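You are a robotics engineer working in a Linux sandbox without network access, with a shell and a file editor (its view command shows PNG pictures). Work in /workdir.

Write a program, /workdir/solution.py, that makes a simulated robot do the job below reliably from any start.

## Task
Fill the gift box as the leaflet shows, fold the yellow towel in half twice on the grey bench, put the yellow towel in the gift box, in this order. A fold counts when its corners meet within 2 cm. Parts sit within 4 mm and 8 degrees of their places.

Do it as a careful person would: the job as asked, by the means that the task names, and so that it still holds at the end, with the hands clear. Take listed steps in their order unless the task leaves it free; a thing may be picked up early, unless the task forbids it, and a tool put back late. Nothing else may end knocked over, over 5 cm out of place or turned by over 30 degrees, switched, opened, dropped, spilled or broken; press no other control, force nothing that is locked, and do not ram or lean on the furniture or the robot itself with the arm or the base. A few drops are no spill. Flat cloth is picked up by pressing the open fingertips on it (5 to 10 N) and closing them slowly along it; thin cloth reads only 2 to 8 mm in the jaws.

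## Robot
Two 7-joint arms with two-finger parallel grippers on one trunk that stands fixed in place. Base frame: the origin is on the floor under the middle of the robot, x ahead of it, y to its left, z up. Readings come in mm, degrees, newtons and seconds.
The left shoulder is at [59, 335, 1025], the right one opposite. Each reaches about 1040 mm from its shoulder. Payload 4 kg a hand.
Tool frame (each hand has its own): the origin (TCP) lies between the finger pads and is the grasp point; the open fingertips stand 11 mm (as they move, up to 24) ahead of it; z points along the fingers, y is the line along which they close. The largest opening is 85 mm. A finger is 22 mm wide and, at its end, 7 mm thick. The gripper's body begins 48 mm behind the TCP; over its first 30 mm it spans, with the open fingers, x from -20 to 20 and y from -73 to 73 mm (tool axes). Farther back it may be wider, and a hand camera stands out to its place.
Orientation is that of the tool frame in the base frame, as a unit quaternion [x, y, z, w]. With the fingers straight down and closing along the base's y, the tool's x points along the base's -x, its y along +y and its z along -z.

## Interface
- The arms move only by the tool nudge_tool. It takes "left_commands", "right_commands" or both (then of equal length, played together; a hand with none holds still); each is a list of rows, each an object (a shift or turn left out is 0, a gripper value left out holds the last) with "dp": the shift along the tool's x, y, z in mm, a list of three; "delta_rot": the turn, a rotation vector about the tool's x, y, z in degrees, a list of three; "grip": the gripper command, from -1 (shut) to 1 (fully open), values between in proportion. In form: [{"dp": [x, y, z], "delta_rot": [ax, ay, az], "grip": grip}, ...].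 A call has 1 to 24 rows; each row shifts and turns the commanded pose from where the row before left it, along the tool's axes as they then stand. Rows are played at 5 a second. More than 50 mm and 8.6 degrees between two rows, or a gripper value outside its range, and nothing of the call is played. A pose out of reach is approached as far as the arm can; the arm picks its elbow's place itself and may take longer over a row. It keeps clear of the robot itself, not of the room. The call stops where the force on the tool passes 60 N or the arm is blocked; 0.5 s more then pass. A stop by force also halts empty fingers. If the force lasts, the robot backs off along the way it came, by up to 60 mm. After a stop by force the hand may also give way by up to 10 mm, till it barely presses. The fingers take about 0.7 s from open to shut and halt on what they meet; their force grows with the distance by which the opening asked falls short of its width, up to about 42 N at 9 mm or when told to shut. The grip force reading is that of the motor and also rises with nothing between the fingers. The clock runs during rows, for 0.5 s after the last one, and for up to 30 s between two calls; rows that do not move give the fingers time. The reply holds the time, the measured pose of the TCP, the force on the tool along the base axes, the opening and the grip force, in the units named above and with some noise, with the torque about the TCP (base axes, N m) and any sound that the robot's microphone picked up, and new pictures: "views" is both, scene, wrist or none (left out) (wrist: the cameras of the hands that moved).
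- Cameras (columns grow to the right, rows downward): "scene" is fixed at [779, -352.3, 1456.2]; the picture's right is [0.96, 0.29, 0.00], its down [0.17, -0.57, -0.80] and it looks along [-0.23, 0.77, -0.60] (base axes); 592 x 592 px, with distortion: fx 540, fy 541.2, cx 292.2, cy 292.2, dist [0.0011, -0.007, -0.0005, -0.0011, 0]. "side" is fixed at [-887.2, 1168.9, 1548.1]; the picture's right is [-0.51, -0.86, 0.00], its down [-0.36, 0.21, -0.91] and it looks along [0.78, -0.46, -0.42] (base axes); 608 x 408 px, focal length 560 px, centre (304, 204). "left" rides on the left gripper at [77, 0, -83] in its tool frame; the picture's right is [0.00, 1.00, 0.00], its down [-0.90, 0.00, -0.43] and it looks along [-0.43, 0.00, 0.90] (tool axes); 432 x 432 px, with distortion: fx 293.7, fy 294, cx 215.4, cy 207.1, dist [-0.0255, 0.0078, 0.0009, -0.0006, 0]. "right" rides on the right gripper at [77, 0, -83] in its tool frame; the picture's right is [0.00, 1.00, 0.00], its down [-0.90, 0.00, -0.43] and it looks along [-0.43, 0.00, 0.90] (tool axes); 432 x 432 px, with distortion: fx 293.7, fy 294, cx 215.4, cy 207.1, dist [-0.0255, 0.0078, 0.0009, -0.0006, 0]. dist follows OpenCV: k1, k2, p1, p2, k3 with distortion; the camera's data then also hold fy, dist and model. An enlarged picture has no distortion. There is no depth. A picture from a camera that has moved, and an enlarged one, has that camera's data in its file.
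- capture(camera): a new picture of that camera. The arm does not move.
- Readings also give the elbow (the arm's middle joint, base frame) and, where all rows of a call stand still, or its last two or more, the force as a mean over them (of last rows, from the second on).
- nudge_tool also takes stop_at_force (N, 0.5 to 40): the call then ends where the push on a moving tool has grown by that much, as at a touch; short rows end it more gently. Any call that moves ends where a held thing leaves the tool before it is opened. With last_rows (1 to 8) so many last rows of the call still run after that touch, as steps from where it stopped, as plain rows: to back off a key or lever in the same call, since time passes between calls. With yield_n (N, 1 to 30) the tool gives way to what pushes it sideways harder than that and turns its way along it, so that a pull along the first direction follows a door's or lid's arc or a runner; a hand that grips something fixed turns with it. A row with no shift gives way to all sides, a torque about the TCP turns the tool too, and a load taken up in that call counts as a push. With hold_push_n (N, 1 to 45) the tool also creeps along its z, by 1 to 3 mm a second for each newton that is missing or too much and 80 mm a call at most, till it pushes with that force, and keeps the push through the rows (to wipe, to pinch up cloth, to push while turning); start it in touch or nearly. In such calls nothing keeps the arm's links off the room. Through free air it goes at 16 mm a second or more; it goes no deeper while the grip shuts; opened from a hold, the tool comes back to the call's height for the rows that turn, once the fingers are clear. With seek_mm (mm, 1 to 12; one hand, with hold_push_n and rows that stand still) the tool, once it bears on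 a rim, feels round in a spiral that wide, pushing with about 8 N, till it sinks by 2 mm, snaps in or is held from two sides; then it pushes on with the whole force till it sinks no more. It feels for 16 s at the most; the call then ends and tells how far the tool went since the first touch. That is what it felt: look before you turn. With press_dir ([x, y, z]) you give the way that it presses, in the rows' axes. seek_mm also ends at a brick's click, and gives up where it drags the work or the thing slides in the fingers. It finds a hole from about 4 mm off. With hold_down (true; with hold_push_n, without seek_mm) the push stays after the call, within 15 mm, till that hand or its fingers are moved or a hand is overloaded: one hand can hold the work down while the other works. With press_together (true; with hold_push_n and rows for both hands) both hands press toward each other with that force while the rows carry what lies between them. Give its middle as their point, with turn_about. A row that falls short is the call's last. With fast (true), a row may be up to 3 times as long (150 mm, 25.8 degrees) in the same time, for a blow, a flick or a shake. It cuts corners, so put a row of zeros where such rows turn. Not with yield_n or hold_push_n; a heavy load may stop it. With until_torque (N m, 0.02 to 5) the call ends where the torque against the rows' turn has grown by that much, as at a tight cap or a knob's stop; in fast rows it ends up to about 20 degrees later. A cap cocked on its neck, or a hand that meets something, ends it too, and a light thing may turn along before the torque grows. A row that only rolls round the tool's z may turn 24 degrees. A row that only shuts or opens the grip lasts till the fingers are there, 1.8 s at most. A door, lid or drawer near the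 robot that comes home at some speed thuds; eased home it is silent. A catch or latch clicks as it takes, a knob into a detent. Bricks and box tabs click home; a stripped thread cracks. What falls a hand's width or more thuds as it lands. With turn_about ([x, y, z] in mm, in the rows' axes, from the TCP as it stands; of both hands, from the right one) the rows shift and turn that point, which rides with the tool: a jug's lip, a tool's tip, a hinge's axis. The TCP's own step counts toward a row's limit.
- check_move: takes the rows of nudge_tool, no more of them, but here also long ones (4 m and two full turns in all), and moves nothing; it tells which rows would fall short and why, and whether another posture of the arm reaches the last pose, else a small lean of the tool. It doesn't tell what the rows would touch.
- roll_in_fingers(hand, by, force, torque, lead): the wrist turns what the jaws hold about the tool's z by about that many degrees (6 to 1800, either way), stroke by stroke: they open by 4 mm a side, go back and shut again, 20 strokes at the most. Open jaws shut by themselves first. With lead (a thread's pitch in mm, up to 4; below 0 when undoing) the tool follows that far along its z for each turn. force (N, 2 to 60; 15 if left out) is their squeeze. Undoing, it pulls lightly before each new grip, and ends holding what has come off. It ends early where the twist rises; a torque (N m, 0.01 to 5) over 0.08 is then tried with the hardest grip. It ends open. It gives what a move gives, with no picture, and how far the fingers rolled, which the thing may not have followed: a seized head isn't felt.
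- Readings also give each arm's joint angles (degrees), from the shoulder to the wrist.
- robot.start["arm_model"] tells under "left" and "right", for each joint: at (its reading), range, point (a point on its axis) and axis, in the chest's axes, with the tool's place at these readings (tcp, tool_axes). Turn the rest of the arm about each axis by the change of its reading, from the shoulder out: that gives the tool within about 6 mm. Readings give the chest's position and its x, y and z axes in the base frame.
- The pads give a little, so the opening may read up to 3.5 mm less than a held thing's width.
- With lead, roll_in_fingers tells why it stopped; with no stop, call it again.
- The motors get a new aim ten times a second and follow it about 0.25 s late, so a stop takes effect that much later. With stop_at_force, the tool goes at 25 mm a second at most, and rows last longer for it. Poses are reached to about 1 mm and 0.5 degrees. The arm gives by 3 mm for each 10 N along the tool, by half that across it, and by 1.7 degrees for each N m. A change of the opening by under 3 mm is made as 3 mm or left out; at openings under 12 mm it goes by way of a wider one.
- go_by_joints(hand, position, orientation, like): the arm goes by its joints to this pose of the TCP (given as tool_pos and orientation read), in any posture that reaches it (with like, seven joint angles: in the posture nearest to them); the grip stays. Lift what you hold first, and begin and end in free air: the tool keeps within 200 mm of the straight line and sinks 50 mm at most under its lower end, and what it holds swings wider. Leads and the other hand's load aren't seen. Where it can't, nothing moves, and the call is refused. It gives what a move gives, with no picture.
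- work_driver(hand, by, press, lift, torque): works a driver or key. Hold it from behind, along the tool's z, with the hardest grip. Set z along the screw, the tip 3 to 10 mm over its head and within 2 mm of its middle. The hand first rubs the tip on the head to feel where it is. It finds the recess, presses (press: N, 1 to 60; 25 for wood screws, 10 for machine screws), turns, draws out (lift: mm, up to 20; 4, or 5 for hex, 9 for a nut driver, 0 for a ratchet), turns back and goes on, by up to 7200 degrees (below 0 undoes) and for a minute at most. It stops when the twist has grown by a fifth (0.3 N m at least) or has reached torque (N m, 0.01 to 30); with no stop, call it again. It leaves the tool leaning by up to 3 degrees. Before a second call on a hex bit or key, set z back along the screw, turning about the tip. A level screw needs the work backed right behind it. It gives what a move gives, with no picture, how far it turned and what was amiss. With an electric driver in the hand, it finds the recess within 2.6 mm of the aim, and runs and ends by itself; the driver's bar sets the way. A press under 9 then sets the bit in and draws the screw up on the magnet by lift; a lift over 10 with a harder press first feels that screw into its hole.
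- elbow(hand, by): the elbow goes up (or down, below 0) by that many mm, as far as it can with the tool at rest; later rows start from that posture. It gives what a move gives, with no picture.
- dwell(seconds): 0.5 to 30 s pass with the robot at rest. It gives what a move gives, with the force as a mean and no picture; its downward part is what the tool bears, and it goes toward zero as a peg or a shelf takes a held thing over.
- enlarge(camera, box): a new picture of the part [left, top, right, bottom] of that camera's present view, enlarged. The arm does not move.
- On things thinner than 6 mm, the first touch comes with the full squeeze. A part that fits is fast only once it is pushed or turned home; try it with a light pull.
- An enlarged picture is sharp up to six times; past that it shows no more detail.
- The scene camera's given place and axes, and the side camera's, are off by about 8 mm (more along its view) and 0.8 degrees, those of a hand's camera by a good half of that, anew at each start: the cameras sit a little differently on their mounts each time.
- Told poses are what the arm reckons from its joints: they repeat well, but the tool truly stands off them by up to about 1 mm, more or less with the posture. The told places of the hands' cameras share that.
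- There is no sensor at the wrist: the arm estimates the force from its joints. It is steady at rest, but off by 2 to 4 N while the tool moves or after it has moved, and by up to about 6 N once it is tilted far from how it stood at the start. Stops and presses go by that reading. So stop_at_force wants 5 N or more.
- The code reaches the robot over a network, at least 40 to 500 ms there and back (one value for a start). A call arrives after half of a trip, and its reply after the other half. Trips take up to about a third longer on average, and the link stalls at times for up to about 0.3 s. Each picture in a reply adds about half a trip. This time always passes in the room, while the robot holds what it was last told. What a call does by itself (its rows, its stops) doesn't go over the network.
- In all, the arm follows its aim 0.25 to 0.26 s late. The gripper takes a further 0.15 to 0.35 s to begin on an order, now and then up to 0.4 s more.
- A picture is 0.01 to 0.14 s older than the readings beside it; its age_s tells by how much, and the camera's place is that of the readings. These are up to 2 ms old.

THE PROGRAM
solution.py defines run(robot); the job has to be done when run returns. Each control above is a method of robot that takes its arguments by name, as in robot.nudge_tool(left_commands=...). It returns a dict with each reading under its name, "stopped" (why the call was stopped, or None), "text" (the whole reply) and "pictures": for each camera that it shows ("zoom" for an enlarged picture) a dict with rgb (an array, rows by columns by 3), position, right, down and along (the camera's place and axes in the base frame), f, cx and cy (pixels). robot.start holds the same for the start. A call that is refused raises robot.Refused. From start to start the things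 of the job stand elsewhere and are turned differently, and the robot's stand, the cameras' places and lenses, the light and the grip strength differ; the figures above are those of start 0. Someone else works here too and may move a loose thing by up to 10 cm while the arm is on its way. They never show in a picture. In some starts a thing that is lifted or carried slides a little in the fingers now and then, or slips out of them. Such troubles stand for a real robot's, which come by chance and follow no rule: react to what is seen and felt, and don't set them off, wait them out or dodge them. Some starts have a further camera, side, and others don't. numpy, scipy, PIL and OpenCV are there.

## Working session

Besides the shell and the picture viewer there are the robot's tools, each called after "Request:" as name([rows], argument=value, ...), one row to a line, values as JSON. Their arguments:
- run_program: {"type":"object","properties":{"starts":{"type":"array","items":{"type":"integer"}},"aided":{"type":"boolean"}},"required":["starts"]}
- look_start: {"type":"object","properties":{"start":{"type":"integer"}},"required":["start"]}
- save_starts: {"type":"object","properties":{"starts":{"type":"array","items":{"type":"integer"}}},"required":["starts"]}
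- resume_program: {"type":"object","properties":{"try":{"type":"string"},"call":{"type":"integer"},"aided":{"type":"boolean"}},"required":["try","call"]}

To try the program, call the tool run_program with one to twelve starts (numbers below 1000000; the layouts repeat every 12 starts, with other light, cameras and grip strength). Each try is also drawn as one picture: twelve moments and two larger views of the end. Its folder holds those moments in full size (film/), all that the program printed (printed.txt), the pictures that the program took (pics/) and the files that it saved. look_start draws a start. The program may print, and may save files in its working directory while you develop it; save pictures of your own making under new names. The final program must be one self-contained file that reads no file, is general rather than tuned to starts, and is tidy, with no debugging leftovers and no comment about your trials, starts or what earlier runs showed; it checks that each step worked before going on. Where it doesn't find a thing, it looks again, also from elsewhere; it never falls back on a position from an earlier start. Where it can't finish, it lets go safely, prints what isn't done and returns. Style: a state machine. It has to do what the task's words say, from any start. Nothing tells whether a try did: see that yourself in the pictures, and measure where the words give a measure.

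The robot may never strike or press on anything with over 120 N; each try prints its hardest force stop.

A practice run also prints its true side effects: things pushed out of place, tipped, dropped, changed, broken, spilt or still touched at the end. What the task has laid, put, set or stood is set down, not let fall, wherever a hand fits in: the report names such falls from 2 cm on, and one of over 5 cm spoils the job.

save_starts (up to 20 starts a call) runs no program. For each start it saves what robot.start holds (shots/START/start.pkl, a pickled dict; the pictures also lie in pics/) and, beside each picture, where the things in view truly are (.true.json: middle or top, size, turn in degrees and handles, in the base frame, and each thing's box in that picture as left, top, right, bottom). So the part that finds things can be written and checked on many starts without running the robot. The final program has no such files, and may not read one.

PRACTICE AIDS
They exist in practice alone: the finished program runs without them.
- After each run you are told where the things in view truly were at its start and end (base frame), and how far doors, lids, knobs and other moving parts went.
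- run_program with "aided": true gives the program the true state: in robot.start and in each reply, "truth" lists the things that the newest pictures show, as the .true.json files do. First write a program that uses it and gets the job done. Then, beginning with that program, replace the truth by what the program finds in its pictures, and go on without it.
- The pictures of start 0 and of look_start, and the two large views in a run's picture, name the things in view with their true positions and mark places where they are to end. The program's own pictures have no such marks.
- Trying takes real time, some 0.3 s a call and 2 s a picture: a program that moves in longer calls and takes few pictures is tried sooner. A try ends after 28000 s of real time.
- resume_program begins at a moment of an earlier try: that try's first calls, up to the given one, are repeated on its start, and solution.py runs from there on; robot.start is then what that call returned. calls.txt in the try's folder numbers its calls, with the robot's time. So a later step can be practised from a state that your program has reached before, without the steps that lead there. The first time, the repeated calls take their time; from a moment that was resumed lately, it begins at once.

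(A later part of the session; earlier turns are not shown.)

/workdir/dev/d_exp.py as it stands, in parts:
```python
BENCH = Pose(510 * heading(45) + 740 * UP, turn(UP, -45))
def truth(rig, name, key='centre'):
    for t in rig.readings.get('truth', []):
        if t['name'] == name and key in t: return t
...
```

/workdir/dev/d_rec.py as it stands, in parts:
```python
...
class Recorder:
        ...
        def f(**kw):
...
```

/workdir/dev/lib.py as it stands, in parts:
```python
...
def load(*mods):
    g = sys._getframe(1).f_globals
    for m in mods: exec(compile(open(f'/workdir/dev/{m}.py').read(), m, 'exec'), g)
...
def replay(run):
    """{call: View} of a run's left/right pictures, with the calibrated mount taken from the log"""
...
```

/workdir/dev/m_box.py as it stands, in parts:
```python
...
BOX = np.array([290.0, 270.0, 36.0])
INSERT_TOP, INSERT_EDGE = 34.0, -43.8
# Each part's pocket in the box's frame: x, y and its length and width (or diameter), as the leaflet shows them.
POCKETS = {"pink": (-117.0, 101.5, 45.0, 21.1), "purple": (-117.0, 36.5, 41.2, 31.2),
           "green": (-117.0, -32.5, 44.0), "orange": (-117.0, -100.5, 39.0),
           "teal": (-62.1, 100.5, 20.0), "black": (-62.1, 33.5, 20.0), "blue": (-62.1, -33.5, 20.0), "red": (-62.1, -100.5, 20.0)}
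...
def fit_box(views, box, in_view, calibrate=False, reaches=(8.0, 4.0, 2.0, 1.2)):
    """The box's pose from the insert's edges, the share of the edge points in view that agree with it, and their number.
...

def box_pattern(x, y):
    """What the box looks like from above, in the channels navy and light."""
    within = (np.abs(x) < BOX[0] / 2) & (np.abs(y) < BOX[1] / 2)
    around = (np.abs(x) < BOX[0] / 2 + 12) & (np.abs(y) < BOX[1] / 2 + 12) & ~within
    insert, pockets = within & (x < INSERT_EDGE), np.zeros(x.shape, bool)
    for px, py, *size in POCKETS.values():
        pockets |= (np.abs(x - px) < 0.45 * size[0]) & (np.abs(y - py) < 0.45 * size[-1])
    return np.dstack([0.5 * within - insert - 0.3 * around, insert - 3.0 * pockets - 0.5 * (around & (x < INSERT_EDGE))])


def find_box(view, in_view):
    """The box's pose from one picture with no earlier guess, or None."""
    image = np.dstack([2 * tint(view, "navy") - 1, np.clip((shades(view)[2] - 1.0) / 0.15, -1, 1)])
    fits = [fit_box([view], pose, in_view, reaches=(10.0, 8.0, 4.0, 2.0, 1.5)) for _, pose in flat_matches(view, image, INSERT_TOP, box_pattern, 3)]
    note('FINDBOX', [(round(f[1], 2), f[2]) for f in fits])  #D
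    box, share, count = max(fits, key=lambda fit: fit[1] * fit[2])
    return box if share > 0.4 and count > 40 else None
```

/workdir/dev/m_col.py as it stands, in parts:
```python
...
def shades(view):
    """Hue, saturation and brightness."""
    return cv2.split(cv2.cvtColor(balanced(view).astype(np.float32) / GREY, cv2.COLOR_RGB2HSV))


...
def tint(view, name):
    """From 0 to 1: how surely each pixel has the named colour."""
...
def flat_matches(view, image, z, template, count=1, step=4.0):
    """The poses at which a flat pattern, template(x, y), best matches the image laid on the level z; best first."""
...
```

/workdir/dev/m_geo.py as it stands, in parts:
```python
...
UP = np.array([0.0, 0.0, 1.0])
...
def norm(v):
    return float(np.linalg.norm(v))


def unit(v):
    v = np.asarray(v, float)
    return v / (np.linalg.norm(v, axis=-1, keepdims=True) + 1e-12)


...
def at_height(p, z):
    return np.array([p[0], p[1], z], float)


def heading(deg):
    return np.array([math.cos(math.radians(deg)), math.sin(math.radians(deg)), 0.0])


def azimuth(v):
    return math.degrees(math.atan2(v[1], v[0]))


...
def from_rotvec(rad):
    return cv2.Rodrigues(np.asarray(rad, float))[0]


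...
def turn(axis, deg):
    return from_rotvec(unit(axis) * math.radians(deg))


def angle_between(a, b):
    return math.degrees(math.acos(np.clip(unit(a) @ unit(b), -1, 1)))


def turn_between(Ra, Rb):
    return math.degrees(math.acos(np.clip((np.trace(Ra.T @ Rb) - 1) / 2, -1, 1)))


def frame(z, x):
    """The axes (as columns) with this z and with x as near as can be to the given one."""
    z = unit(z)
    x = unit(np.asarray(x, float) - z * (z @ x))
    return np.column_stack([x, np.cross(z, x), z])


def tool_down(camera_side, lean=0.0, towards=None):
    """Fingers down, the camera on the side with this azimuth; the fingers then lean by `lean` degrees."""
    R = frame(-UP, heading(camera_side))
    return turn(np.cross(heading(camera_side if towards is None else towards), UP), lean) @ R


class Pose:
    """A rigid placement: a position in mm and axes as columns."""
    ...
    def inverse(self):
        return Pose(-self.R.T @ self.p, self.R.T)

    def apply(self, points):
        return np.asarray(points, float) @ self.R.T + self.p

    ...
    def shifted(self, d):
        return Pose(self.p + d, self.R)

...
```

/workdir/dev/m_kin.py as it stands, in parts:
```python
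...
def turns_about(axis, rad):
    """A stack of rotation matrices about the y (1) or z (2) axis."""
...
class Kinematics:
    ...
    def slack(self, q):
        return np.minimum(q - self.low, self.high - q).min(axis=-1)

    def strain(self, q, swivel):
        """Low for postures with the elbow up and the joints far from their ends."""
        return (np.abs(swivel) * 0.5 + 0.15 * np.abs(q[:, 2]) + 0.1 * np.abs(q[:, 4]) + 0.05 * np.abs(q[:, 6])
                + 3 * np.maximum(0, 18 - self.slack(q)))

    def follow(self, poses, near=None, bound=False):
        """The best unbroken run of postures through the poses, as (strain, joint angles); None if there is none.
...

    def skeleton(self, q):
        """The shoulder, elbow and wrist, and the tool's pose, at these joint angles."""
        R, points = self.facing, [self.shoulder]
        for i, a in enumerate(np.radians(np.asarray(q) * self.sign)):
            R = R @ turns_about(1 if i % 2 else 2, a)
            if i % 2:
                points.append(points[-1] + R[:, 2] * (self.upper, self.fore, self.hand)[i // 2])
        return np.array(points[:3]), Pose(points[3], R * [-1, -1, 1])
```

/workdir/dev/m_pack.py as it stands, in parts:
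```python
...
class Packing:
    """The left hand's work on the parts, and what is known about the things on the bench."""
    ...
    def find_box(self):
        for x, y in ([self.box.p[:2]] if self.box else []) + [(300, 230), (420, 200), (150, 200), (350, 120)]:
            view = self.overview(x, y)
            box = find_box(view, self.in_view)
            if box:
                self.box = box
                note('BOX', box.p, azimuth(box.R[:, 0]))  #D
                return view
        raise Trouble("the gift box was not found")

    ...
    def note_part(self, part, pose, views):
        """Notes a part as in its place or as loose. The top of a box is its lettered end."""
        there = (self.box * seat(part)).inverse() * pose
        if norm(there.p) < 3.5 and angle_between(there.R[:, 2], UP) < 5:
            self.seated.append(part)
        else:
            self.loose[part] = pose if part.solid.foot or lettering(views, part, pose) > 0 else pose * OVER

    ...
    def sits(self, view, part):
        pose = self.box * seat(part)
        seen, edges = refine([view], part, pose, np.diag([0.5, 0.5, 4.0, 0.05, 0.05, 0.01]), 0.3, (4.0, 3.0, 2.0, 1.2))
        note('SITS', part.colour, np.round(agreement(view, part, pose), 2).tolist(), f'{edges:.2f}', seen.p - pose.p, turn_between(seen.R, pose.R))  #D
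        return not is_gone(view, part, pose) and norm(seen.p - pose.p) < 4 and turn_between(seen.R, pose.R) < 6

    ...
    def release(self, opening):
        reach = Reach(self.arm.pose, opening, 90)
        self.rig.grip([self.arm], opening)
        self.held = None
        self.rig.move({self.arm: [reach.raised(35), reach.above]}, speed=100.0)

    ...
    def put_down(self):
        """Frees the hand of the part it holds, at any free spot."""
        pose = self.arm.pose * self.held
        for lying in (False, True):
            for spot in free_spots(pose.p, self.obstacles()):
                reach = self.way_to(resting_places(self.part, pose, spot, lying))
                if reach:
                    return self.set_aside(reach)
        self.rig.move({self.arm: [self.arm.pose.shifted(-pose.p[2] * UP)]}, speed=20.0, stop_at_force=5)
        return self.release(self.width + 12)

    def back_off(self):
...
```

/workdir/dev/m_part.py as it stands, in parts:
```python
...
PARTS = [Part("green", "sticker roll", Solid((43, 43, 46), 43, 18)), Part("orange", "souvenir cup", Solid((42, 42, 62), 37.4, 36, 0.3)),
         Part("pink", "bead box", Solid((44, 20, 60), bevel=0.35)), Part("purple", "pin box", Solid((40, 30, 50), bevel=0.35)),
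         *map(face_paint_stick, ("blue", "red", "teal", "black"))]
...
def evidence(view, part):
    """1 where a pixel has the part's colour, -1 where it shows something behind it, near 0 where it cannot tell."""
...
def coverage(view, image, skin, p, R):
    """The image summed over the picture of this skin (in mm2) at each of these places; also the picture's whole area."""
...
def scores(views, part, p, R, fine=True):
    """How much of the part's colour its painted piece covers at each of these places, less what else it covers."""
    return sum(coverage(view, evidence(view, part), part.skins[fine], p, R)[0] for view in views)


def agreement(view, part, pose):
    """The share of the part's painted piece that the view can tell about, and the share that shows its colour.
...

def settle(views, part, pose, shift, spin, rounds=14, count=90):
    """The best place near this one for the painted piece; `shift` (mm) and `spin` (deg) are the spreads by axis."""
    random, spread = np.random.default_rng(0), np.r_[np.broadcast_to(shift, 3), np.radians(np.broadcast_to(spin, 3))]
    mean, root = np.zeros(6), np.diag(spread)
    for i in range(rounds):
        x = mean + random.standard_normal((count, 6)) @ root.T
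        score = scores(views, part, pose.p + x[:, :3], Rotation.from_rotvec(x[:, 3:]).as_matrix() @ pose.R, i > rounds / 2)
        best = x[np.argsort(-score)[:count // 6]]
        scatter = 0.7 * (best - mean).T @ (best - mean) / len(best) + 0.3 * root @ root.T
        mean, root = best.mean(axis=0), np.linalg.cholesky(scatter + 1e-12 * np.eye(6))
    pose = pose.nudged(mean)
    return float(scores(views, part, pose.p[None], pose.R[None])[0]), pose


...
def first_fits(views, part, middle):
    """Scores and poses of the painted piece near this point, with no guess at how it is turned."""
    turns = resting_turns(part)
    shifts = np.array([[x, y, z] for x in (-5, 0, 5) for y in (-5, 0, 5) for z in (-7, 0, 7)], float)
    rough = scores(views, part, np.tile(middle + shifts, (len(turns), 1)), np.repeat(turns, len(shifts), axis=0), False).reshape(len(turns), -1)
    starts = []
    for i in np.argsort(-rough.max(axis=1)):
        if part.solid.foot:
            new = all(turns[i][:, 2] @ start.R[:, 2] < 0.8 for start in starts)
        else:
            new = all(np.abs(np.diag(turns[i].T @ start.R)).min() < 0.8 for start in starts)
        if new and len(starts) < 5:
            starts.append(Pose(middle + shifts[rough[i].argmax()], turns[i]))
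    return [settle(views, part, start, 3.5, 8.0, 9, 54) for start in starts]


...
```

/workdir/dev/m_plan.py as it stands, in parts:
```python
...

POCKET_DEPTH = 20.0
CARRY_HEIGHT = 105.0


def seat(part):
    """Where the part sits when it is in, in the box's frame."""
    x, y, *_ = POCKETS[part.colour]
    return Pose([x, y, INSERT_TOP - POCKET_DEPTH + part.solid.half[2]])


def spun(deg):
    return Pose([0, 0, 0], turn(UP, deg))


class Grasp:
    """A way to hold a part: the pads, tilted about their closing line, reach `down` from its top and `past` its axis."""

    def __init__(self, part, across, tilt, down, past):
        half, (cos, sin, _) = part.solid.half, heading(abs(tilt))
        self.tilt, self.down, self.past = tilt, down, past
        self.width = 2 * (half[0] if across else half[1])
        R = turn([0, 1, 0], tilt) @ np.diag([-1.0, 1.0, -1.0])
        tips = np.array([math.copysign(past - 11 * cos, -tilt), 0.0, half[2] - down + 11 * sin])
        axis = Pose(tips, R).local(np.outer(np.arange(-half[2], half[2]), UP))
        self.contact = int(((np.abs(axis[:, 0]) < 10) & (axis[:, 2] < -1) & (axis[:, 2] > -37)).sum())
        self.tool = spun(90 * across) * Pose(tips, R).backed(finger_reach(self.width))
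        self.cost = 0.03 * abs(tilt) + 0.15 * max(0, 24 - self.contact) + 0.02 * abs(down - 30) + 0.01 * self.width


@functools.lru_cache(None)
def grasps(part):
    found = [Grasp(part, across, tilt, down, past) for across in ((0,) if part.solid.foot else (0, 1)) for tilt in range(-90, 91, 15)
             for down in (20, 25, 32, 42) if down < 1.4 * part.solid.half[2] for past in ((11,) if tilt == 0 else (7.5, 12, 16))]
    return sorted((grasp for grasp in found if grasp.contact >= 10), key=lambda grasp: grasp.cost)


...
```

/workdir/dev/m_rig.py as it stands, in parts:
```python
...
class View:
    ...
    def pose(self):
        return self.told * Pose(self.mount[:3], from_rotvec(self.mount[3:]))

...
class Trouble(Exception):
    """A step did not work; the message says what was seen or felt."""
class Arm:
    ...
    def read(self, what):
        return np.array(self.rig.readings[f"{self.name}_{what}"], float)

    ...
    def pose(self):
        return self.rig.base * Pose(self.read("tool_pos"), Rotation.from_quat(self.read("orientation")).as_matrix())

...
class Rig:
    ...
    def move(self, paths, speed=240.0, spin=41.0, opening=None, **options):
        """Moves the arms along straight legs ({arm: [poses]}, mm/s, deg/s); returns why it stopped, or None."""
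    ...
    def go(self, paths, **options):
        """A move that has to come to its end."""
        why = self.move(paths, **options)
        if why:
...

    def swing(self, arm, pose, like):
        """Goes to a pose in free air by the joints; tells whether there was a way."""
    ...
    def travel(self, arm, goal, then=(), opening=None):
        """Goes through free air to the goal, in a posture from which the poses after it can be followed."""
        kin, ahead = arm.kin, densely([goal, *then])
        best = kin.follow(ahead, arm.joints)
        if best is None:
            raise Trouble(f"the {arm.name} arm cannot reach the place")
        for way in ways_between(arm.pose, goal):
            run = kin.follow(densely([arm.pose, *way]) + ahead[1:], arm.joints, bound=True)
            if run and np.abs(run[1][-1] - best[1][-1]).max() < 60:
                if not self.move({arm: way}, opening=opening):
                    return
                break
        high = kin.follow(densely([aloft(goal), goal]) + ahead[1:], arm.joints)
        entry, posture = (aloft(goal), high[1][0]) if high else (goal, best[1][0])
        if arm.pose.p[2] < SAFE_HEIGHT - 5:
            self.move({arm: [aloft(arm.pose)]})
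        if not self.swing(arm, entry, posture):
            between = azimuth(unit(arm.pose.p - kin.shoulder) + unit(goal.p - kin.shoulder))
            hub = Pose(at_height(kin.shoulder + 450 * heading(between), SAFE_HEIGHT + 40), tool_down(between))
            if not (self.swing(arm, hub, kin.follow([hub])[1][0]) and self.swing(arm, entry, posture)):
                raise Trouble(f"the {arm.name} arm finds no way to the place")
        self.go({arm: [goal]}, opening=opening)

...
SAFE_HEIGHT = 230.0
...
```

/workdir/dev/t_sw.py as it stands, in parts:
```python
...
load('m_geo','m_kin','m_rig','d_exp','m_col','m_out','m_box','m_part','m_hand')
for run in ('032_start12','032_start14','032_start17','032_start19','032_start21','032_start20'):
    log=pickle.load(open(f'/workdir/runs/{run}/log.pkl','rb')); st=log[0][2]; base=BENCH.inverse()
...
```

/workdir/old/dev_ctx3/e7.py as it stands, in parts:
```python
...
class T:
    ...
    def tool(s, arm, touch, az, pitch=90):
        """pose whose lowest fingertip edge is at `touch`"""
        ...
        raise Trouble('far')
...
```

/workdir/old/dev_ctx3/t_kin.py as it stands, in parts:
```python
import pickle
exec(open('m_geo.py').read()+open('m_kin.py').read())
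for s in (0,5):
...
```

```bash
cd /workdir/dev && python3 - <<'E'
import re
def sub(f, a, b, n=1):
    s=open(f).read(); assert s.count(a)>=1, (f,a); open(f,'w').write(s.replace(a,b,n))

# joint-space stations
sub('m_kin.py','''    def skeleton(self, q):
        """The shoulder, elbow and wrist, and the tool's pose, at these joint angles."""
        R, points = self.facing, [self.shoulder]
        for i, a in enumerate(np.radians(np.asarray(q) * self.sign)):
            R = R @ turns_about(1 if i % 2 else 2, a)
            if i % 2:
                points.append(points[-1] + R[:, 2] * (self.upper, self.fore, self.hand)[i // 2])
        return np.array(points[:3]), Pose(points[3], R * [-1, -1, 1])
''','''    def tool(self, q):
        """The tool's pose at these joint angles."""
        R, p = self.facing, self.shoulder
        for i, a in enumerate(np.radians(np.asarray(q) * self.sign)):
            R = R @ turns_about(1 if i % 2 else 2, a)
            if i % 2:
                p = p + R[:, 2] * (self.upper, self.fore, self.hand)[i // 2]
        return Pose(p, R * [-1, -1, 1])

    def stations(self, start, end, height):
        """Postures on the way from one to another, with the arm raised so that the tool is at least this high."""
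        count, lifters = max(2, math.ceil(np.abs(end - start).max() / 45)), np.eye(7)[1::2]
        for q in np.linspace(start, end, count + 1)[1:-1]:
            for _ in range(25):
                if self.tool(q).p[2] < height:
                    q = q + 3 * unit([self.tool(q + step).p[2] - self.tool(q).p[2] for step in lifters]) @ lifters
            yield np.clip(q, self.low + 5, self.high - 5)
''')
sub('m_kin.py','''        return (np.abs(swivel) * 0.5 + 0.15 * np.abs(q[:, 2]) + 0.1 * np.abs(q[:, 4]) + 0.05 * np.abs(q[:, 6])
                + 3 * np.maximum(0, 18 - self.slack(q)))''','''        return (np.abs(swivel) * 0.5 + 0.15 * np.abs(q[:, 2]) + 0.1 * np.abs(q[:, 4]) + 0.05 * np.abs(q[:, 6])
                + 3 * np.maximum(0, 18 - self.slack(q)))''')
sub('m_rig.py','''        if not self.swing(arm, entry, posture):
            between = azimuth(unit(arm.pose.p - kin.shoulder) + unit(goal.p - kin.shoulder))
            hub = Pose(at_height(kin.shoulder + 450 * heading(between), SAFE_HEIGHT + 40), tool_down(between))
            if not (self.swing(arm, hub, kin.follow([hub])[1][0]) and self.swing(arm, entry, posture)):
                raise Trouble(f"the {arm.name} arm finds no way to the place")
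''','''        if not self.swing(arm, entry, posture):
            for station in kin.stations(arm.joints, posture, SAFE_HEIGHT + 40):
                self.swing(arm, kin.tool(station), station)
            if not self.swing(arm, entry, posture):
                raise Trouble(f"the {arm.name} arm finds no way to the place")
''')

# settle takes a score function
sub('m_part.py','''def settle(views, part, pose, shift, spin, rounds=14, count=90):
    """The best place near this one for the painted piece; `shift` (mm) and `spin` (deg) are the spreads by axis."""''',
'''def settle(score, pose, shift, spin, rounds=9, count=54):
    """The best pose near this one by score(p, R, fine), with that score; `shift` (mm) and `spin` (deg) are the spreads by axis."""''')
sub('m_part.py','''        score = scores(views, part, pose.p + x[:, :3], Rotation.from_rotvec(x[:, 3:]).as_matrix() @ pose.R, i > rounds / 2)
        best = x[np.argsort(-score)[:count // 6]]''','''        best = x[np.argsort(-score(pose.p + x[:, :3], Rotation.from_rotvec(x[:, 3:]).as_matrix() @ pose.R, i > rounds / 2))[:count // 6]]''')
sub('m_part.py','''    return float(scores(views, part, pose.p[None], pose.R[None])[0]), pose''','''    return float(score(pose.p[None], pose.R[None], True)[0]), pose''')
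sub('m_part.py','''[settle(views, part, start, 3.5, 8.0, 9, 54) for start in starts]''','''[settle(functools.partial(scores, views, part), start, 3.5, 8.0) for start in starts]''')

sub('m_box.py','''def box_pattern(x, y):
    """What the box looks like from above, in the channels navy and light."""''','''def box_pattern(seated, x, y):
    """What the box looks like from above, in the channels navy and light."""''')
sub('m_box.py','''    for px, py, *size in POCKETS.values():
        pockets |=''','''    for px, py, *size in (POCKETS[part.colour] for part in PARTS if part not in seated):
        pockets |=''')
s=open('m_box.py').read(); s=s[:s.index('def find_box')]+'''def seat(part):
    """Where the part sits when it is in, in the box's frame."""
    x, y, *_ = POCKETS[part.colour]
    return Pose([x, y, INSERT_TOP - POCKET_DEPTH + part.solid.half[2]])


def filling_scores(view, seated, p, R, fine):
    """How much of their own colours these parts cover, above their pockets' rims, with the box at each of these places."""
    total = 0.0
    for part in seated:
        (points, areas), middle = part.skins[fine], seat(part).apply(part.lift * UP)
        shown = points[:, 2] + middle[2] > INSERT_TOP
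        total += coverage(view, evidence(view, part), (points[shown], areas[shown]), p + R @ middle, R)[0]
    return total


def find_box(view, in_view, seated, last=None):
    """The pose of the box with these parts in it, from one picture; None if it is not there."""
    image = np.dstack([2 * tint(view, "navy") - 1, np.clip((shades(view)[2] - 1.0) / 0.15, -1, 1)])
    poses = [pose for _, pose in flat_matches(view, image, INSERT_TOP, functools.partial(box_pattern, seated), 3)] + ([last] if last else [])
    if len(seated) >= 4:
        score, box = max((settle(functools.partial(filling_scores, view, seated), pose, (12, 12, 0), (0, 0, 3), 12) for pose in poses),
                         key=lambda fit: fit[0])
        fitted, share, count = fit_box([view], box, in_view, reaches=(3.0, 2.0, 1.5))
        note('FINDBOX', round(score), box.p, azimuth(box.R[:, 0]), f'{share:.2f}', count)  #D
        return None if score < 300 * len(seated) else fitted if share > 0.5 and norm(fitted.p - box.p) < 4 else box
    fits = [fit_box([view], pose, in_view, reaches=(10.0, 8.0, 4.0, 2.0, 1.5)) for pose in poses]
    note('FINDBOX', [(round(float(f[1]), 2), f[2]) for f in fits])  #D
    box, share, count = max(fits, key=lambda fit: fit[1] * fit[2])
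    return box if share > 0.4 and count > 40 else None
'''
s=s.replace("INSERT_TOP, INSERT_EDGE = 34.0, -43.8","INSERT_TOP, INSERT_EDGE, POCKET_DEPTH = 34.0, -43.8, 20.0")
open('m_box.py','w').write(s)
sub('m_plan.py','''POCKET_DEPTH = 20.0
''','')
sub('m_plan.py','''def seat(part):
    """Where the part sits when it is in, in the box's frame."""
    x, y, *_ = POCKETS[part.colour]
    return Pose([x, y, INSERT_TOP - POCKET_DEPTH + part.solid.half[2]])


''','')
sub('m_pack.py','box = find_box(view, self.in_view)','box = find_box(view, self.in_view, self.seated, self.box)')
E
cat > t_fb.py <<'E'
from lib import *
load('m_geo','m_kin','m_rig','d_exp','m_col','m_out','m_box','m_part','m_hand','m_plan','m_pack')
note=lambda *a: print('  ',*[np.round(x,1) if isinstance(x,(np.ndarray,float)) else x for x in a])
base=BENCH.inverse()
for run,ks in (('032_start14',(198,260)),('032_start19',(159,279)),('032_start21',(123,346,403,406)),('032_start20',(221,367,370))):
    V=replay(run) if '20' not in run[-2:] else None
    if V is None:
        import lib; vs=lib.views
        lib.views=lambda r:{k:v for k,v in vs(r).items() if k<400} ; 
        _p=lib.pic; lib.pic=lambda f:_p(f) if int(os.path.basename(f).split('_')[0])<400 else None
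        V=replay(run)
    for k in ks:
        v=V[k]; t=v.truth['gift']; T=Pose(at_height(base.apply(t['centre']),0),turn(UP,t['yaw']+45.))
        p=Packing.__new__(Packing); p.held=None
        p.seated=[q for q in PARTS if q.colour in v.truth and norm(base.apply(v.truth[q.colour]['centre'])-(T*seat(q)).p)<4]
        print(run,k,len(p.seated),T.p.round(1),round(azimuth(T.R[:,0]),1))
        b=find_box(v,p.in_view,p.seated); print('  ->',b and ((b.p-T.p).round(1),round(turn_between(b.R,T.R),1)))
        for q in p.seated:
            P=T*seat(q); sc=scores([v],q,np.array([P.apply(q.lift*UP),P.apply((q.lift+20)*UP)]),np.array([P.R,P.R]))
            print('    ',q.colour,np.round(agreement(v,q,P),2),sc.round(),end='')
        print()
E
python3 t_fb.py
```

```text
032_start14 198 5 [334.5 183.7   0. ] 174.0
   FINDBOX 6591 [336.1 182.8   0. ] 174.8 0.83 121
  -> (array([0.5, 0.6, 0. ]), 0.4)
     green [0.99 0.81] [1397. 1422.]     orange [0.95 0.74] [1310. 1114.]     pink [0.94 0.83] [1271. 1148.]     purple [0.99 0.91] [1502. 1574.]     blue [0.99 0.94] [379. 285.]
032_start14 260 8 [334.5 183.7   0. ] 174.0
   FINDBOX 7377 [335.6 183.8  -0. ] 174.6 0.82 61
  -> (array([ 0.6,  1.2, -0. ]), 0.4)
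     green [0.99 0.82] [1428. 1452.]     orange [0.96 0.73] [1272. 1087.]     pink [0.96 0.82] [1198. 1094.]     purple [0.99 0.91] [1494. 1520.]     blue [0.98 0.95] [394. 288.]     red [0.97 0.84] [350. 198.]     teal [0.96 0.81] [283. 197.]     black [0.22 0.01] [80. 36.]
032_start19 159 3 [424.3 197.1   0. ] 66.0
   FINDBOX [(0.93, 191), (0.16, 186), (0.05, 183)]
  -> (array([-1., -0.,  0.]), 0.4)
     green [0.99 0.92] [1609. 1507.]     orange [0.96 0.69] [932. 665.]     pink [0.97 0.85] [1051. 1000.]
032_start19 279 8 [424.3 197.1   0. ] 66.0
   FINDBOX 6522 [422.8 197.3   0. ] 66.6 0.87 60
  -> (array([-0.5, -0.3,  0. ]), 0.4)
     green [0.99 0.91] [1603. 1512.]     orange [0.96 0.68] [897. 643.]     pink [0.99 0.91] [1209. 1103.]     purple [0.98 0.98] [1458. 1628.]     blue [0.97 0.94] [351. 225.]     red [0.95 0.85] [343. 172.]     teal [0.98 0.88] [288. 252.]     black [0.03 0.  ] [136. 124.]
032_start21 123 2 [376.9 202.1   0. ] 151.0
   FINDBOX [(0.67, 221), (0.13, 224), (0.04, 184)]
  -> (array([-0.8, -1.3,  0. ]), 0.2)
     green [0.98 0.86] [1634. 1536.]     orange [0.96 0.71] [1189.  874.]
032_start21 346 8 [376.9 200.6   0. ] 150.0
   FINDBOX 7116 [376.6 198.9   0. ] 151.7 0.91 58
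  -> (array([-0.4,  0. ,  0. ]), 1.0)
     green [0.99 0.83] [1493. 1464.]     orange [0.96 0.67] [984. 712.]     pink [0.98 0.84] [1104. 1008.]     purple [0.99 0.89] [1467. 1539.]     blue [0.99 0.94] [396. 225.]     red [0.98 0.78] [295.  57.]     teal [0.97 0.76] [223. 205.]     black [0.25 0.  ] [ 27. -19.]
032_start21 403 7 [376.9 200.6   0. ] 150.0
   FINDBOX 5279 [376.8 199.4  -0. ] 151.8 0.45 64
  -> (array([-0.1, -1.2, -0. ]), 1.8)
     green [0.98 0.83] [1470. 1439.]     orange [0.95 0.66] [887. 623.]     purple [0.99 0.89] [1434. 1469.]     blue [0.96 0.91] [375. 223.]     red [0.98 0.75] [260.  33.]     teal [0.22 0.  ] [ -93. -105.]     black [0.11 0.03] [ 49. -42.]
032_start21 406 7 [376.9 200.6   0. ] 150.0
   FINDBOX 6164 [377.7 200.1   0. ] 151.6 0.88 76
  -> (array([-0.3, -0. ,  0. ]), 1.1)
     green [0.98 0.77] [1345. 1327.]     orange [0.97 0.66] [956. 648.]     purple [0.98 0.85] [1407. 1421.]     blue [0.97 0.87] [385. 182.]     red [0.98 0.75] [288.   2.]     teal [0.78 0.71] [307. 206.]     black [0.29 0.11] [105.   6.]Traceback (most recent call last):
  File "/workdir/dev/t_fb.py", line 11, in <module>
    V=replay(run)
  File "/workdir/dev/lib.py", line 45, in replay
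    out[k] = g['View'](p, cam, base, m if cam == 'left' else np.zeros(6), T, whole.get(cam) if log[k][0] == 'enlarge' else None, r[cam + '_width'] if hand else None)
             ~~~~~~~~~^^^^^^^^^^^^^^^^^^^^^^^^^^^^^^^^^^^^^^^^^^^^^^^^^^^^^^^^^^^^^^^^^^^^^^^^^^^^^^^^^^^^^^^^^^^^^^^^^^^^^^^^^^^^^^^^^^^^^^^^^^^^^^^^^^^^^^^^^^^^^^^
  File "m_rig", line 10, in __init__
    _p=lib.pic; lib.pic=lambda f:_p(f) if int(os.path.basename(f).split('_')[0])<400 else None
                            ^^^^^^^^^^^^^^^^
TypeError: 'NoneType' object is not subscriptable
```

```bash
cd /workdir/dev && python3 - <<'E'
def sub(f, a, b, n=1):
    s=open(f).read(); assert s.count(a)>=1, (f,a); open(f,'w').write(s.replace(a,b,n))
sub('m_pack.py','if norm(there.p) < 3.5 and angle_between(there.R[:, 2], UP) < 5:','if norm(there.p) < 9 and angle_between(there.R[:, 2], UP) < 12:')
sub('m_pack.py','norm(seen.p - pose.p) < 4 and turn_between(seen.R, pose.R) < 6','norm(seen.p - pose.p) < 11 and turn_between(seen.R, pose.R) < 12')
sub('m_pack.py','''        self.rig.move({self.arm: [self.arm.pose.shifted(-pose.p[2] * UP)]}, speed=20.0, stop_at_force=5)
        return self.release(self.width + 12)
''','''        return self.lower_here()

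    def lower_here(self):
        """Lowers the held part straight down over the bench until it bears, and lets go."""
        pose = self.arm.pose * self.held
        self.rig.move({self.arm: [self.arm.pose.shifted(max(0.0, 60 - pose.p[1]) * heading(90))]}, speed=80.0)
        self.rig.move({self.arm: [self.arm.pose.shifted(-pose.p[2] * UP)]}, speed=20.0, stop_at_force=5)
        self.release(self.width + 12)
''')
E
cd /workdir; dev/lg 028 'STATE\|TROUBLE\|PINCH\|TAUT\|HEM\|LAID\|TIPS\|OBLONG' 215 | head -130
```

```text
== runs/028_start1
[3 7.5] STATE open [[122,79,3],[124,189,3],[78,291,13],[115,131,68]]
[3 7.5] TIPS (71,300 f1.7 d421 c2[7,-9,9]) (15,154 f2.2 d344 c1[109,36,-1]) (142,84 f5.2 d225 c0[-20,-5,-1]) (164,217 f10.3 d318 c1[-41,-27,-1]) (136,315 f0.3 d412 c2[-58,-23,9])
[7 16.6] PINCH left w 0 [123,285,16] lean 0.6 c2[-43,22,4]
[7 16.6] TROUBLE the towel slipped from the fingers
[11 23.7] STATE open [[127,63,6],[118,177,3],[69,283,17],[106,116,68]]
[11 23.7] TIPS (62,294 f0.5 d420 c2[7,-11,13]) (7,136 f2.7 d338 c1[111,41,-1]) (146,70 f5.8 d214 c0[-19,-7,2]) (158,203 f12.6 d308 c1[-40,-27,-1]) (128,291 f1.9 d393 c2[-59,-8,13])
[15 33.3] PINCH left w 2.9 [79,268,11] lean 0.4 c2[-8,-2,7]
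[23 47.9] TIPS (165,-9 f3.8 d170 c0[-2,5,6])
[27 64.9] PINCH right w 4.8 [158,6,0] lean 2.2 c0[4,-7,11]
[30 75.4] TAUT 372.9 454.9 None 2.9 4.4 [[216,54,449],[-94,22,218],[-240,58,446],[104,51,247]]
[37 90.6] TIPS (-73,54 f0.3 d364 c1[5,-3,-1]) (115,77 f0.6 d209 c3[5,-4,-1])
[41 100.8] PINCH left w 4.4 [121,103,3] lean 15.1 c3[13,-11,3]
[44 111] TAUT 190 234.1 stopped 4 3.6 [[215,54,450],[240,72,82],[-34,56,69],[-20,61,438]]
[52 128.6] STATE open [[202,118,10],[211,57,3],[-66,62,3],[-64,153,8]]
[52 128.6] TIPS (-65,312 f0.2 d503 c3[2,-159,4]) (-69,66 f0.5 d367 c2[3,-4,-1]) (206,61 f0.5 d187 c1[5,-4,-1]) (218,292 f2.5 d375 c0[-16,-174,6])
[52 128.6] HEM [[-70.1,61.7,4],[206.5,57.1,4]]
[59 140.5] STATE open [[209,92,9],[221,32,3],[-57,25,3],[-58,115,8]]
[59 140.5] TIPS (-65,274 f0.4 d476 c3[7,-159,4]) (-60,29 f0.1 d349 c2[3,-4,-1]) (211,34 f2.5 d170 c1[10,-2,-1]) (213,269 f2.1 d355 c0[-4,-176,5])
[59 140.5] HEM [[-59.4,25.3,4],[216.5,31.8,4]]
[65 158.7] PINCH left w 6.4 [-45,41,3] lean 2.4 c2[-8,-1,5]
[65 158.7] PINCH right w 4.4 [202,49,3] lean 6.6 c1[16,-2,4]
[69 170.3] HEM [[-64,49],[215,26]] [[203,27,3],[214,120,108],[-54,125,110],[-70,46,3]]
[75 182.3] STATE once [[203,27,3],[210,24,7],[-59,31,3],[-72,46,3]]
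[75 182.3] OBLONG [-73.2,37.4,0] -1.7 [282.3,208.2] [288,213.3] 0.958
[81 197.1] PINCH left w 7.5 [182,215,7] lean 6.9 c0[0,-181,-4]
[81 197.1] PINCH right w 7.2 [175,48,3] lean 21.5 c0[7,-14,0]
[87 209.2] STATE twice [[-59,34,26],[-89,34,6],[-58,30,3],[-71,46,3]]
[87 209.2] OBLONG [-90.1,37.2,0] -1.7 [153.9,208.6] [156.7,211.4] 0.953
[92 222] PINCH left w 12.7 [-24,80,10] lean 16 c2[-27,-15,0]
[99 239.3] LAID [[-47,-102,22],[-75,-96,3],[-44,-106,3],[-61,-82,3]]
== runs/028_start10
[3 7.3] STATE open [[-30,97,3],[-8,203,3],[-57,317,3],[-74,174,63]]
[3 7.3] TIPS (-59,315 f5.4 d495 c2[2,2,-1]) (-135,212 f8 d479 c3[60,-39,59]) (-136,164 f0.9 d455 c3[62,10,59]) (3,93 f1.2 d311 c0[-33,4,-1]) (22,140 f9.6 d323 c0[-52,-42,-1])
[7 18.3] PINCH left w 4.8 [-118,161,6] lean 0.5 c3[24,34,26]
[15 31.1] TIPS (76,63 f0.2 d244 c1[0,6,-1])
[19 42.4] PINCH right w 3.6 [75,83,0] lean 19.1 c1[2,-8,14]
[23 55.4] TAUT 295.3 453.7 None 4 3.6 [[-65,94,271],[208,47,452],[21,126,351],[-238,112,438]]
[30 68.6] TIPS (-118,136 f0 d364 c0[4,-2,-1])
[36 76.8] STATE open [[-114,134,3],[250,252,3],[60,232,3],[-160,240,24]]
[36 76.8] TIPS (-183,292 f1.1 d562 c3[23,-52,20]) (-118,136 f0.3 d427 c0[4,-2,-1])
[40 87.8] PINCH left w 4 [-111,151,2] lean 0.3 c0[-5,-12,11]
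[48 101.9] TIPS (67,18 f0.1 d232 c2[2,6,-1])
[52 111.5] PINCH right w 4 [86,40,2] lean 11.1 c2[1,-8,2]
[56 123.8] TAUT 330.7 456.2 None 4 4 [[-255,54,450],[130,60,334],[210,51,439],[-56,63,306]]
[63 138.8] TIPS (-105,91 f0.2 d365 c3[6,-1,-1]) (141,161 f0.4 d129 c1[6,-1,-1])
[69 147.4] STATE open [[-231,324,19],[146,159,3],[248,235,32],[-99,90,3]]
[69 147.4] TIPS (-213,334 f0.2 d612 c0[-18,-10,15]) (-104,91 f0.3 d398 c3[5,-2,-1]) (141,160 f0.1 d275 c1[5,-1,-1]) (207,305 f5.4 d389 c2[42,-71,28])
[73 158.4] PINCH left w 4 [135,175,2] lean 0.5 c1[7,-20,3]
[81 172.5] TIPS (110,23 f0.2 d206 c3[2,5,-1])
[85 184.1] PINCH right w 3.6 [105,41,1] lean 11.3 c3[3,-12,9]
[89 196.5] TAUT 333.3 455.9 None 3.6 3.1 [[74,66,229],[-249,50,429],[-15,28,331],[214,48,446]]
[96 211.2] TIPS (78,69 f0.1 d230 c0[5,-1,-1])
[100 220.9] PINCH left w 4 [87,97,2] lean 15 c0[11,-10,2]
[103 230.4] TAUT 206 234.9 stopped 3.6 2.9 [[-29,63,439],[-62,127,75],[194,90,45],[209,46,447]]
== runs/028_start11
[3 7.2] STATE open [[130,189,3],[101,298,3],[13,375,3],[96,153,3]]
[3 7.2] TIPS (90,149 f0.7 d266 c3[6,4,-1]) (125,187 f15.3 d287 c0[6,2,-1]) (154,201 f6.4 d294 c0[-24,-12,-1])
[7 18.3] PINCH left w 3.7 [85,164,3] lean 0.2 c3[8,-18,4]
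[15 31.2] TIPS (47,15 f0.5 d209 c1[-1,1,0])
[19 41.3] PINCH right w 4.1 [43,34,1] lean 12.2 c1[2,-14,14]
[22 51.7] TAUT 340.7 456.2 None 3.7 3.7 [[-91,51,299],[160,44,448],[24,54,231],[-310,48,445]]
[29 65.2] TIPS (32,69 f0 d227 c2[7,3,-1])
[33 74.1] PINCH left w 3.7 [41,98,3] lean 14.6 c2[10,-10,0]
[36 82.4] TAUT 203.7 238.5 stopped 3.3 3.7 [[156,107,55],[149,41,445],[-89,63,435],[-98,133,67]]
[44 98] STATE open [[139,15,3],[144,139,9],[-117,164,12],[-139,30,3]]
[44 98] TIPS (-138,289 f1 d492 c2[21,-125,8]) (-145,28 f0.2 d368 c3[7,2,-1]) (133,12 f0 d164 c0[6,3,-1]) (150,281 f0.5 d366 c1[-6,-142,5])
[44 98] HEM [[-145.2,23.7,4],[131.9,10,4]]
[50 114] PINCH left w 4.1 [-130,37,3] lean 2.5 c3[-7,-1,1]
[50 114] PINCH right w 4.4 [118,28,2] lean 5.7 c0[19,-2,3]
[54 124.8] HEM [[-113,-15],[167,-15]] [[158,122,101],[171,-7,3],[-106,-18,0],[-117,126,107]]
[60 136.5] STATE once [[162,-4,9],[173,-9,3],[-102,-26,-1],[-113,1,9]]
[60 136.5] OBLONG [-115.3,-30.6,0] 3.3 [276.6,214.4] [289.5,263.2] 0.8
[66 149.6] PINCH left w 8.1 [117,173,6] lean 7 c0[10,-176,11]
[66 149.6] PINCH right w 7.8 [121,3,4] lean 21.9 c1[11,-7,-2]
[72 161.9] STATE twice [[-144,-8,5],[-132,-21,16],[-119,-22,1],[-127,8,5]]
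[72 161.9] OBLONG [-149.9,-30.3,0] 0.3 [151.9,217] [158.1,226.7] 0.899
[77 175.4] PINCH left w 9.2 [-85,15,8] lean 28.6 c2[-26,-6,-2]
[84 191.2] LAID [[-60,-76,3],[-50,-91,17],[-24,-98,7],[-38,-67,3]]
== runs/028_start5
[3 7.3] STATE open [[129,112,4],[124,219,2],[72,323,13],[129,159,62]]
[3 7.3] TIPS (74,333 f0.8 d430 c2[-2,-10,9]) (160,119 f6.7 d226 c0[-31,-7,0]) (177,147 f9.8 d247 c0[-49,-35,0])
[7 15.2] PINCH left w 4.1 [93,308,14] lean 0.2 c2[-12,-4,10]
[15 26.3] TIPS (97,5 f6.5 d180 c0[-13,-17,-1])
[19 35.6] PINCH right w 7.5 [74,8,2] lean 7.3 c0[5,-19,8]
[22 44.9] TAUT 364.2 456.3 None 3.5 6.7 [[166,44,438],[-144,51,225],[-301,54,449],[65,50,279]]
[29 59] TIPS (-115,64 f0.4 d348 c1[1,0,-1]) (91,104 f0.6 d173 c3[-2,1,-1])
[33 66.1] PINCH left w 0 [98,124,16] lean 14.6 c3[-11,-24,-13]
[33 66.1] TROUBLE the towel slipped from the fingers
[42 82.7] STATE open [[-35,177,20],[-112,65,3],[-255,278,40],[88,103,5]]
[42 82.7] TIPS (-115,65 f0.4 d358 c1[2,-1,-1]) (91,103 f0.5 d234 c3[-3,0,1]) (70,305 f1.9 d405 c0[-106,-128,16])
[46 107.3] PINCH left w 0 [-112,81,4] lean 0.4 c1[-2,-19,-2]
[46 107.3] TROUBLE the towel slipped from the fingers
[50 113.4] STATE open [[-37,177,19],[-114,62,3],[-254,276,43],[83,99,5]]
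[50 113.4] TIPS (-115,64 f0.4 d358 c1[2,-2,-1]) (85,97 f0.2 d234 c3[-2,2,1]) (71,301 f1.9 d402 c0[-108,-124,15])
[54 128.6] PINCH left w 4.3 [81,113,2] lean 0.5 c3[5,-14,8]
[62 140.5] TIPS (17,12 f0.2 d234 c1[7,-4,-1])
[66 149.2] PINCH right w 4.1 [32,33,3] lean 13.3 c1[2,-18,3]
[70 159.8] TAUT 335.3 456 None 2.9 3.5 [[-116,88,284],[168,42,434],[39,58,225],[-302,54,449]]
[77 173.4] TIPS (73,62 f0.4 d213 c2[-1,1,-1])
[81 181.4] PINCH left w 4.1 [81,91,2] lean 14.5 c2[12,-11,2]
[84 189.7] TAUT 190 227.8 stopped 3.5 3.5 [[126,184,109],[148,46,431],[-75,66,439],[-76,126,76]]
== runs/028_start6
[3 7.7] STATE open [[83,117,3],[86,228,2],[46,332,13],[83,177,75]]
[3 7.7] TIPS (81,125 f19.1 d256 c0[1,-8,-1]) (110,131 f5.8 d249 c0[-28,-14,-1]) (134,265 f11.5 d356 c1[-48,-37,-2])
[7 17.9] PINCH left w 12.2 [101,145,7] lean 0.6 c0[-2,-15,-5]
[13 30.9] TIPS (-44,48 f0.7 d297 c2[3,-1,-1]) (110,73 f0.7 d209 c1[-108,-2,7])
[17 40.6] PINCH right w 4 [-22,70,3] lean 22.5 c2[0,-11,2]
[21 56.6] TAUT 237.9 449.4 None 9.7 4 [[-293,63,429],[-14,101,275],[165,47,438],[-201,80,336]]
[28 72] TIPS (7,166 f0.4 d208 c1[3,-8,2])
[32 82.3] PINCH left w 6.1 [24,195,2] lean 14.6 c1[10,-11,4]
[35 91.7] TAUT 190 221.4 stopped 4.7 4 [[-69,119,74],[-58,63,439],[163,48,437],[189,136,97]]
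[43 109.8] STATE open [[-100,57,3],[-100,147,8],[164,129,15],[177,72,3]]
[43 109.8] TIPS (-119,306 f0.9 d499 c1[19,-159,4]) (-105,65 f0.4 d353 c0[4,-8,-1]) (176,79 f0.1 d195 c3[1,-7,-1]) (169,320 f1.6 d402 c2[-5,-191,11])
[43 109.8] HEM [[-104.3,60.8,4],[176.6,76.5,4]]
[50 121.4] STATE open [[-111,8,3],[-107,98,8],[156,73,15],[168,15,3]]
[50 121.4] TIPS (-121,258 f1.9 d467 c1[14,-160,4]) (-115,16 f0.2 d348 c0[4,-7,-1]) (166,23 f0.1 d163 c3[2,-7,-1]) (162,261 f0.3 d348 c2[-6,-188,11])
[50 121.4] HEM [[-114.5,12.1,4],[165.4,19.5,4]]
[56 143.7] PINCH left w 6.8 [-100,27,3] lean 2.3 c0[-7,-2,5]
[56 143.7] PINCH right w 9.4 [151,36,2] lean 5.8 c3[13,-2,3]
[56 143.7] TROUBLE the near edge of the towel is not a single layer
[62 156.3] STATE open [[-106,257,11],[-107,164,15],[161,159,17],[168,257,16]]
[62 156.3] TIPS (-109,270 f3.6 d468 c0[3,-13,7]) (-124,142 f1.8 d402 c1[17,22,11]) (174,144 f1.3 d244 c2[-13,15,13]) (170,273 f0.3 d357 c3[-2,-16,12])
[66 166.6] PINCH left w 3.6 [154,245,6] lean 0.1 c3[7,-2,8]
[75 183.6] TIPS 
[75 183.6] TROUBLE no end of the towel lies free
== runs/028_start8
[3 7.3] STATE open [[-35,152,3],[-45,258,2],[-103,359,19],[-33,203,63]]
[3 7.3] TIPS (-154,242 f2.4 d462 c1[109,16,-2]) (-65,159 f14 d348 c0[29,-7,-1]) (-9,160 f3.5 d314 c0[-26,-8,-1]) (-11,298 f10.6 d422 c1[-34,-40,-2])
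[7 17.3] PINCH left w 0 [-133,230,-1] lean 0.3 c1[88,28,3]
```

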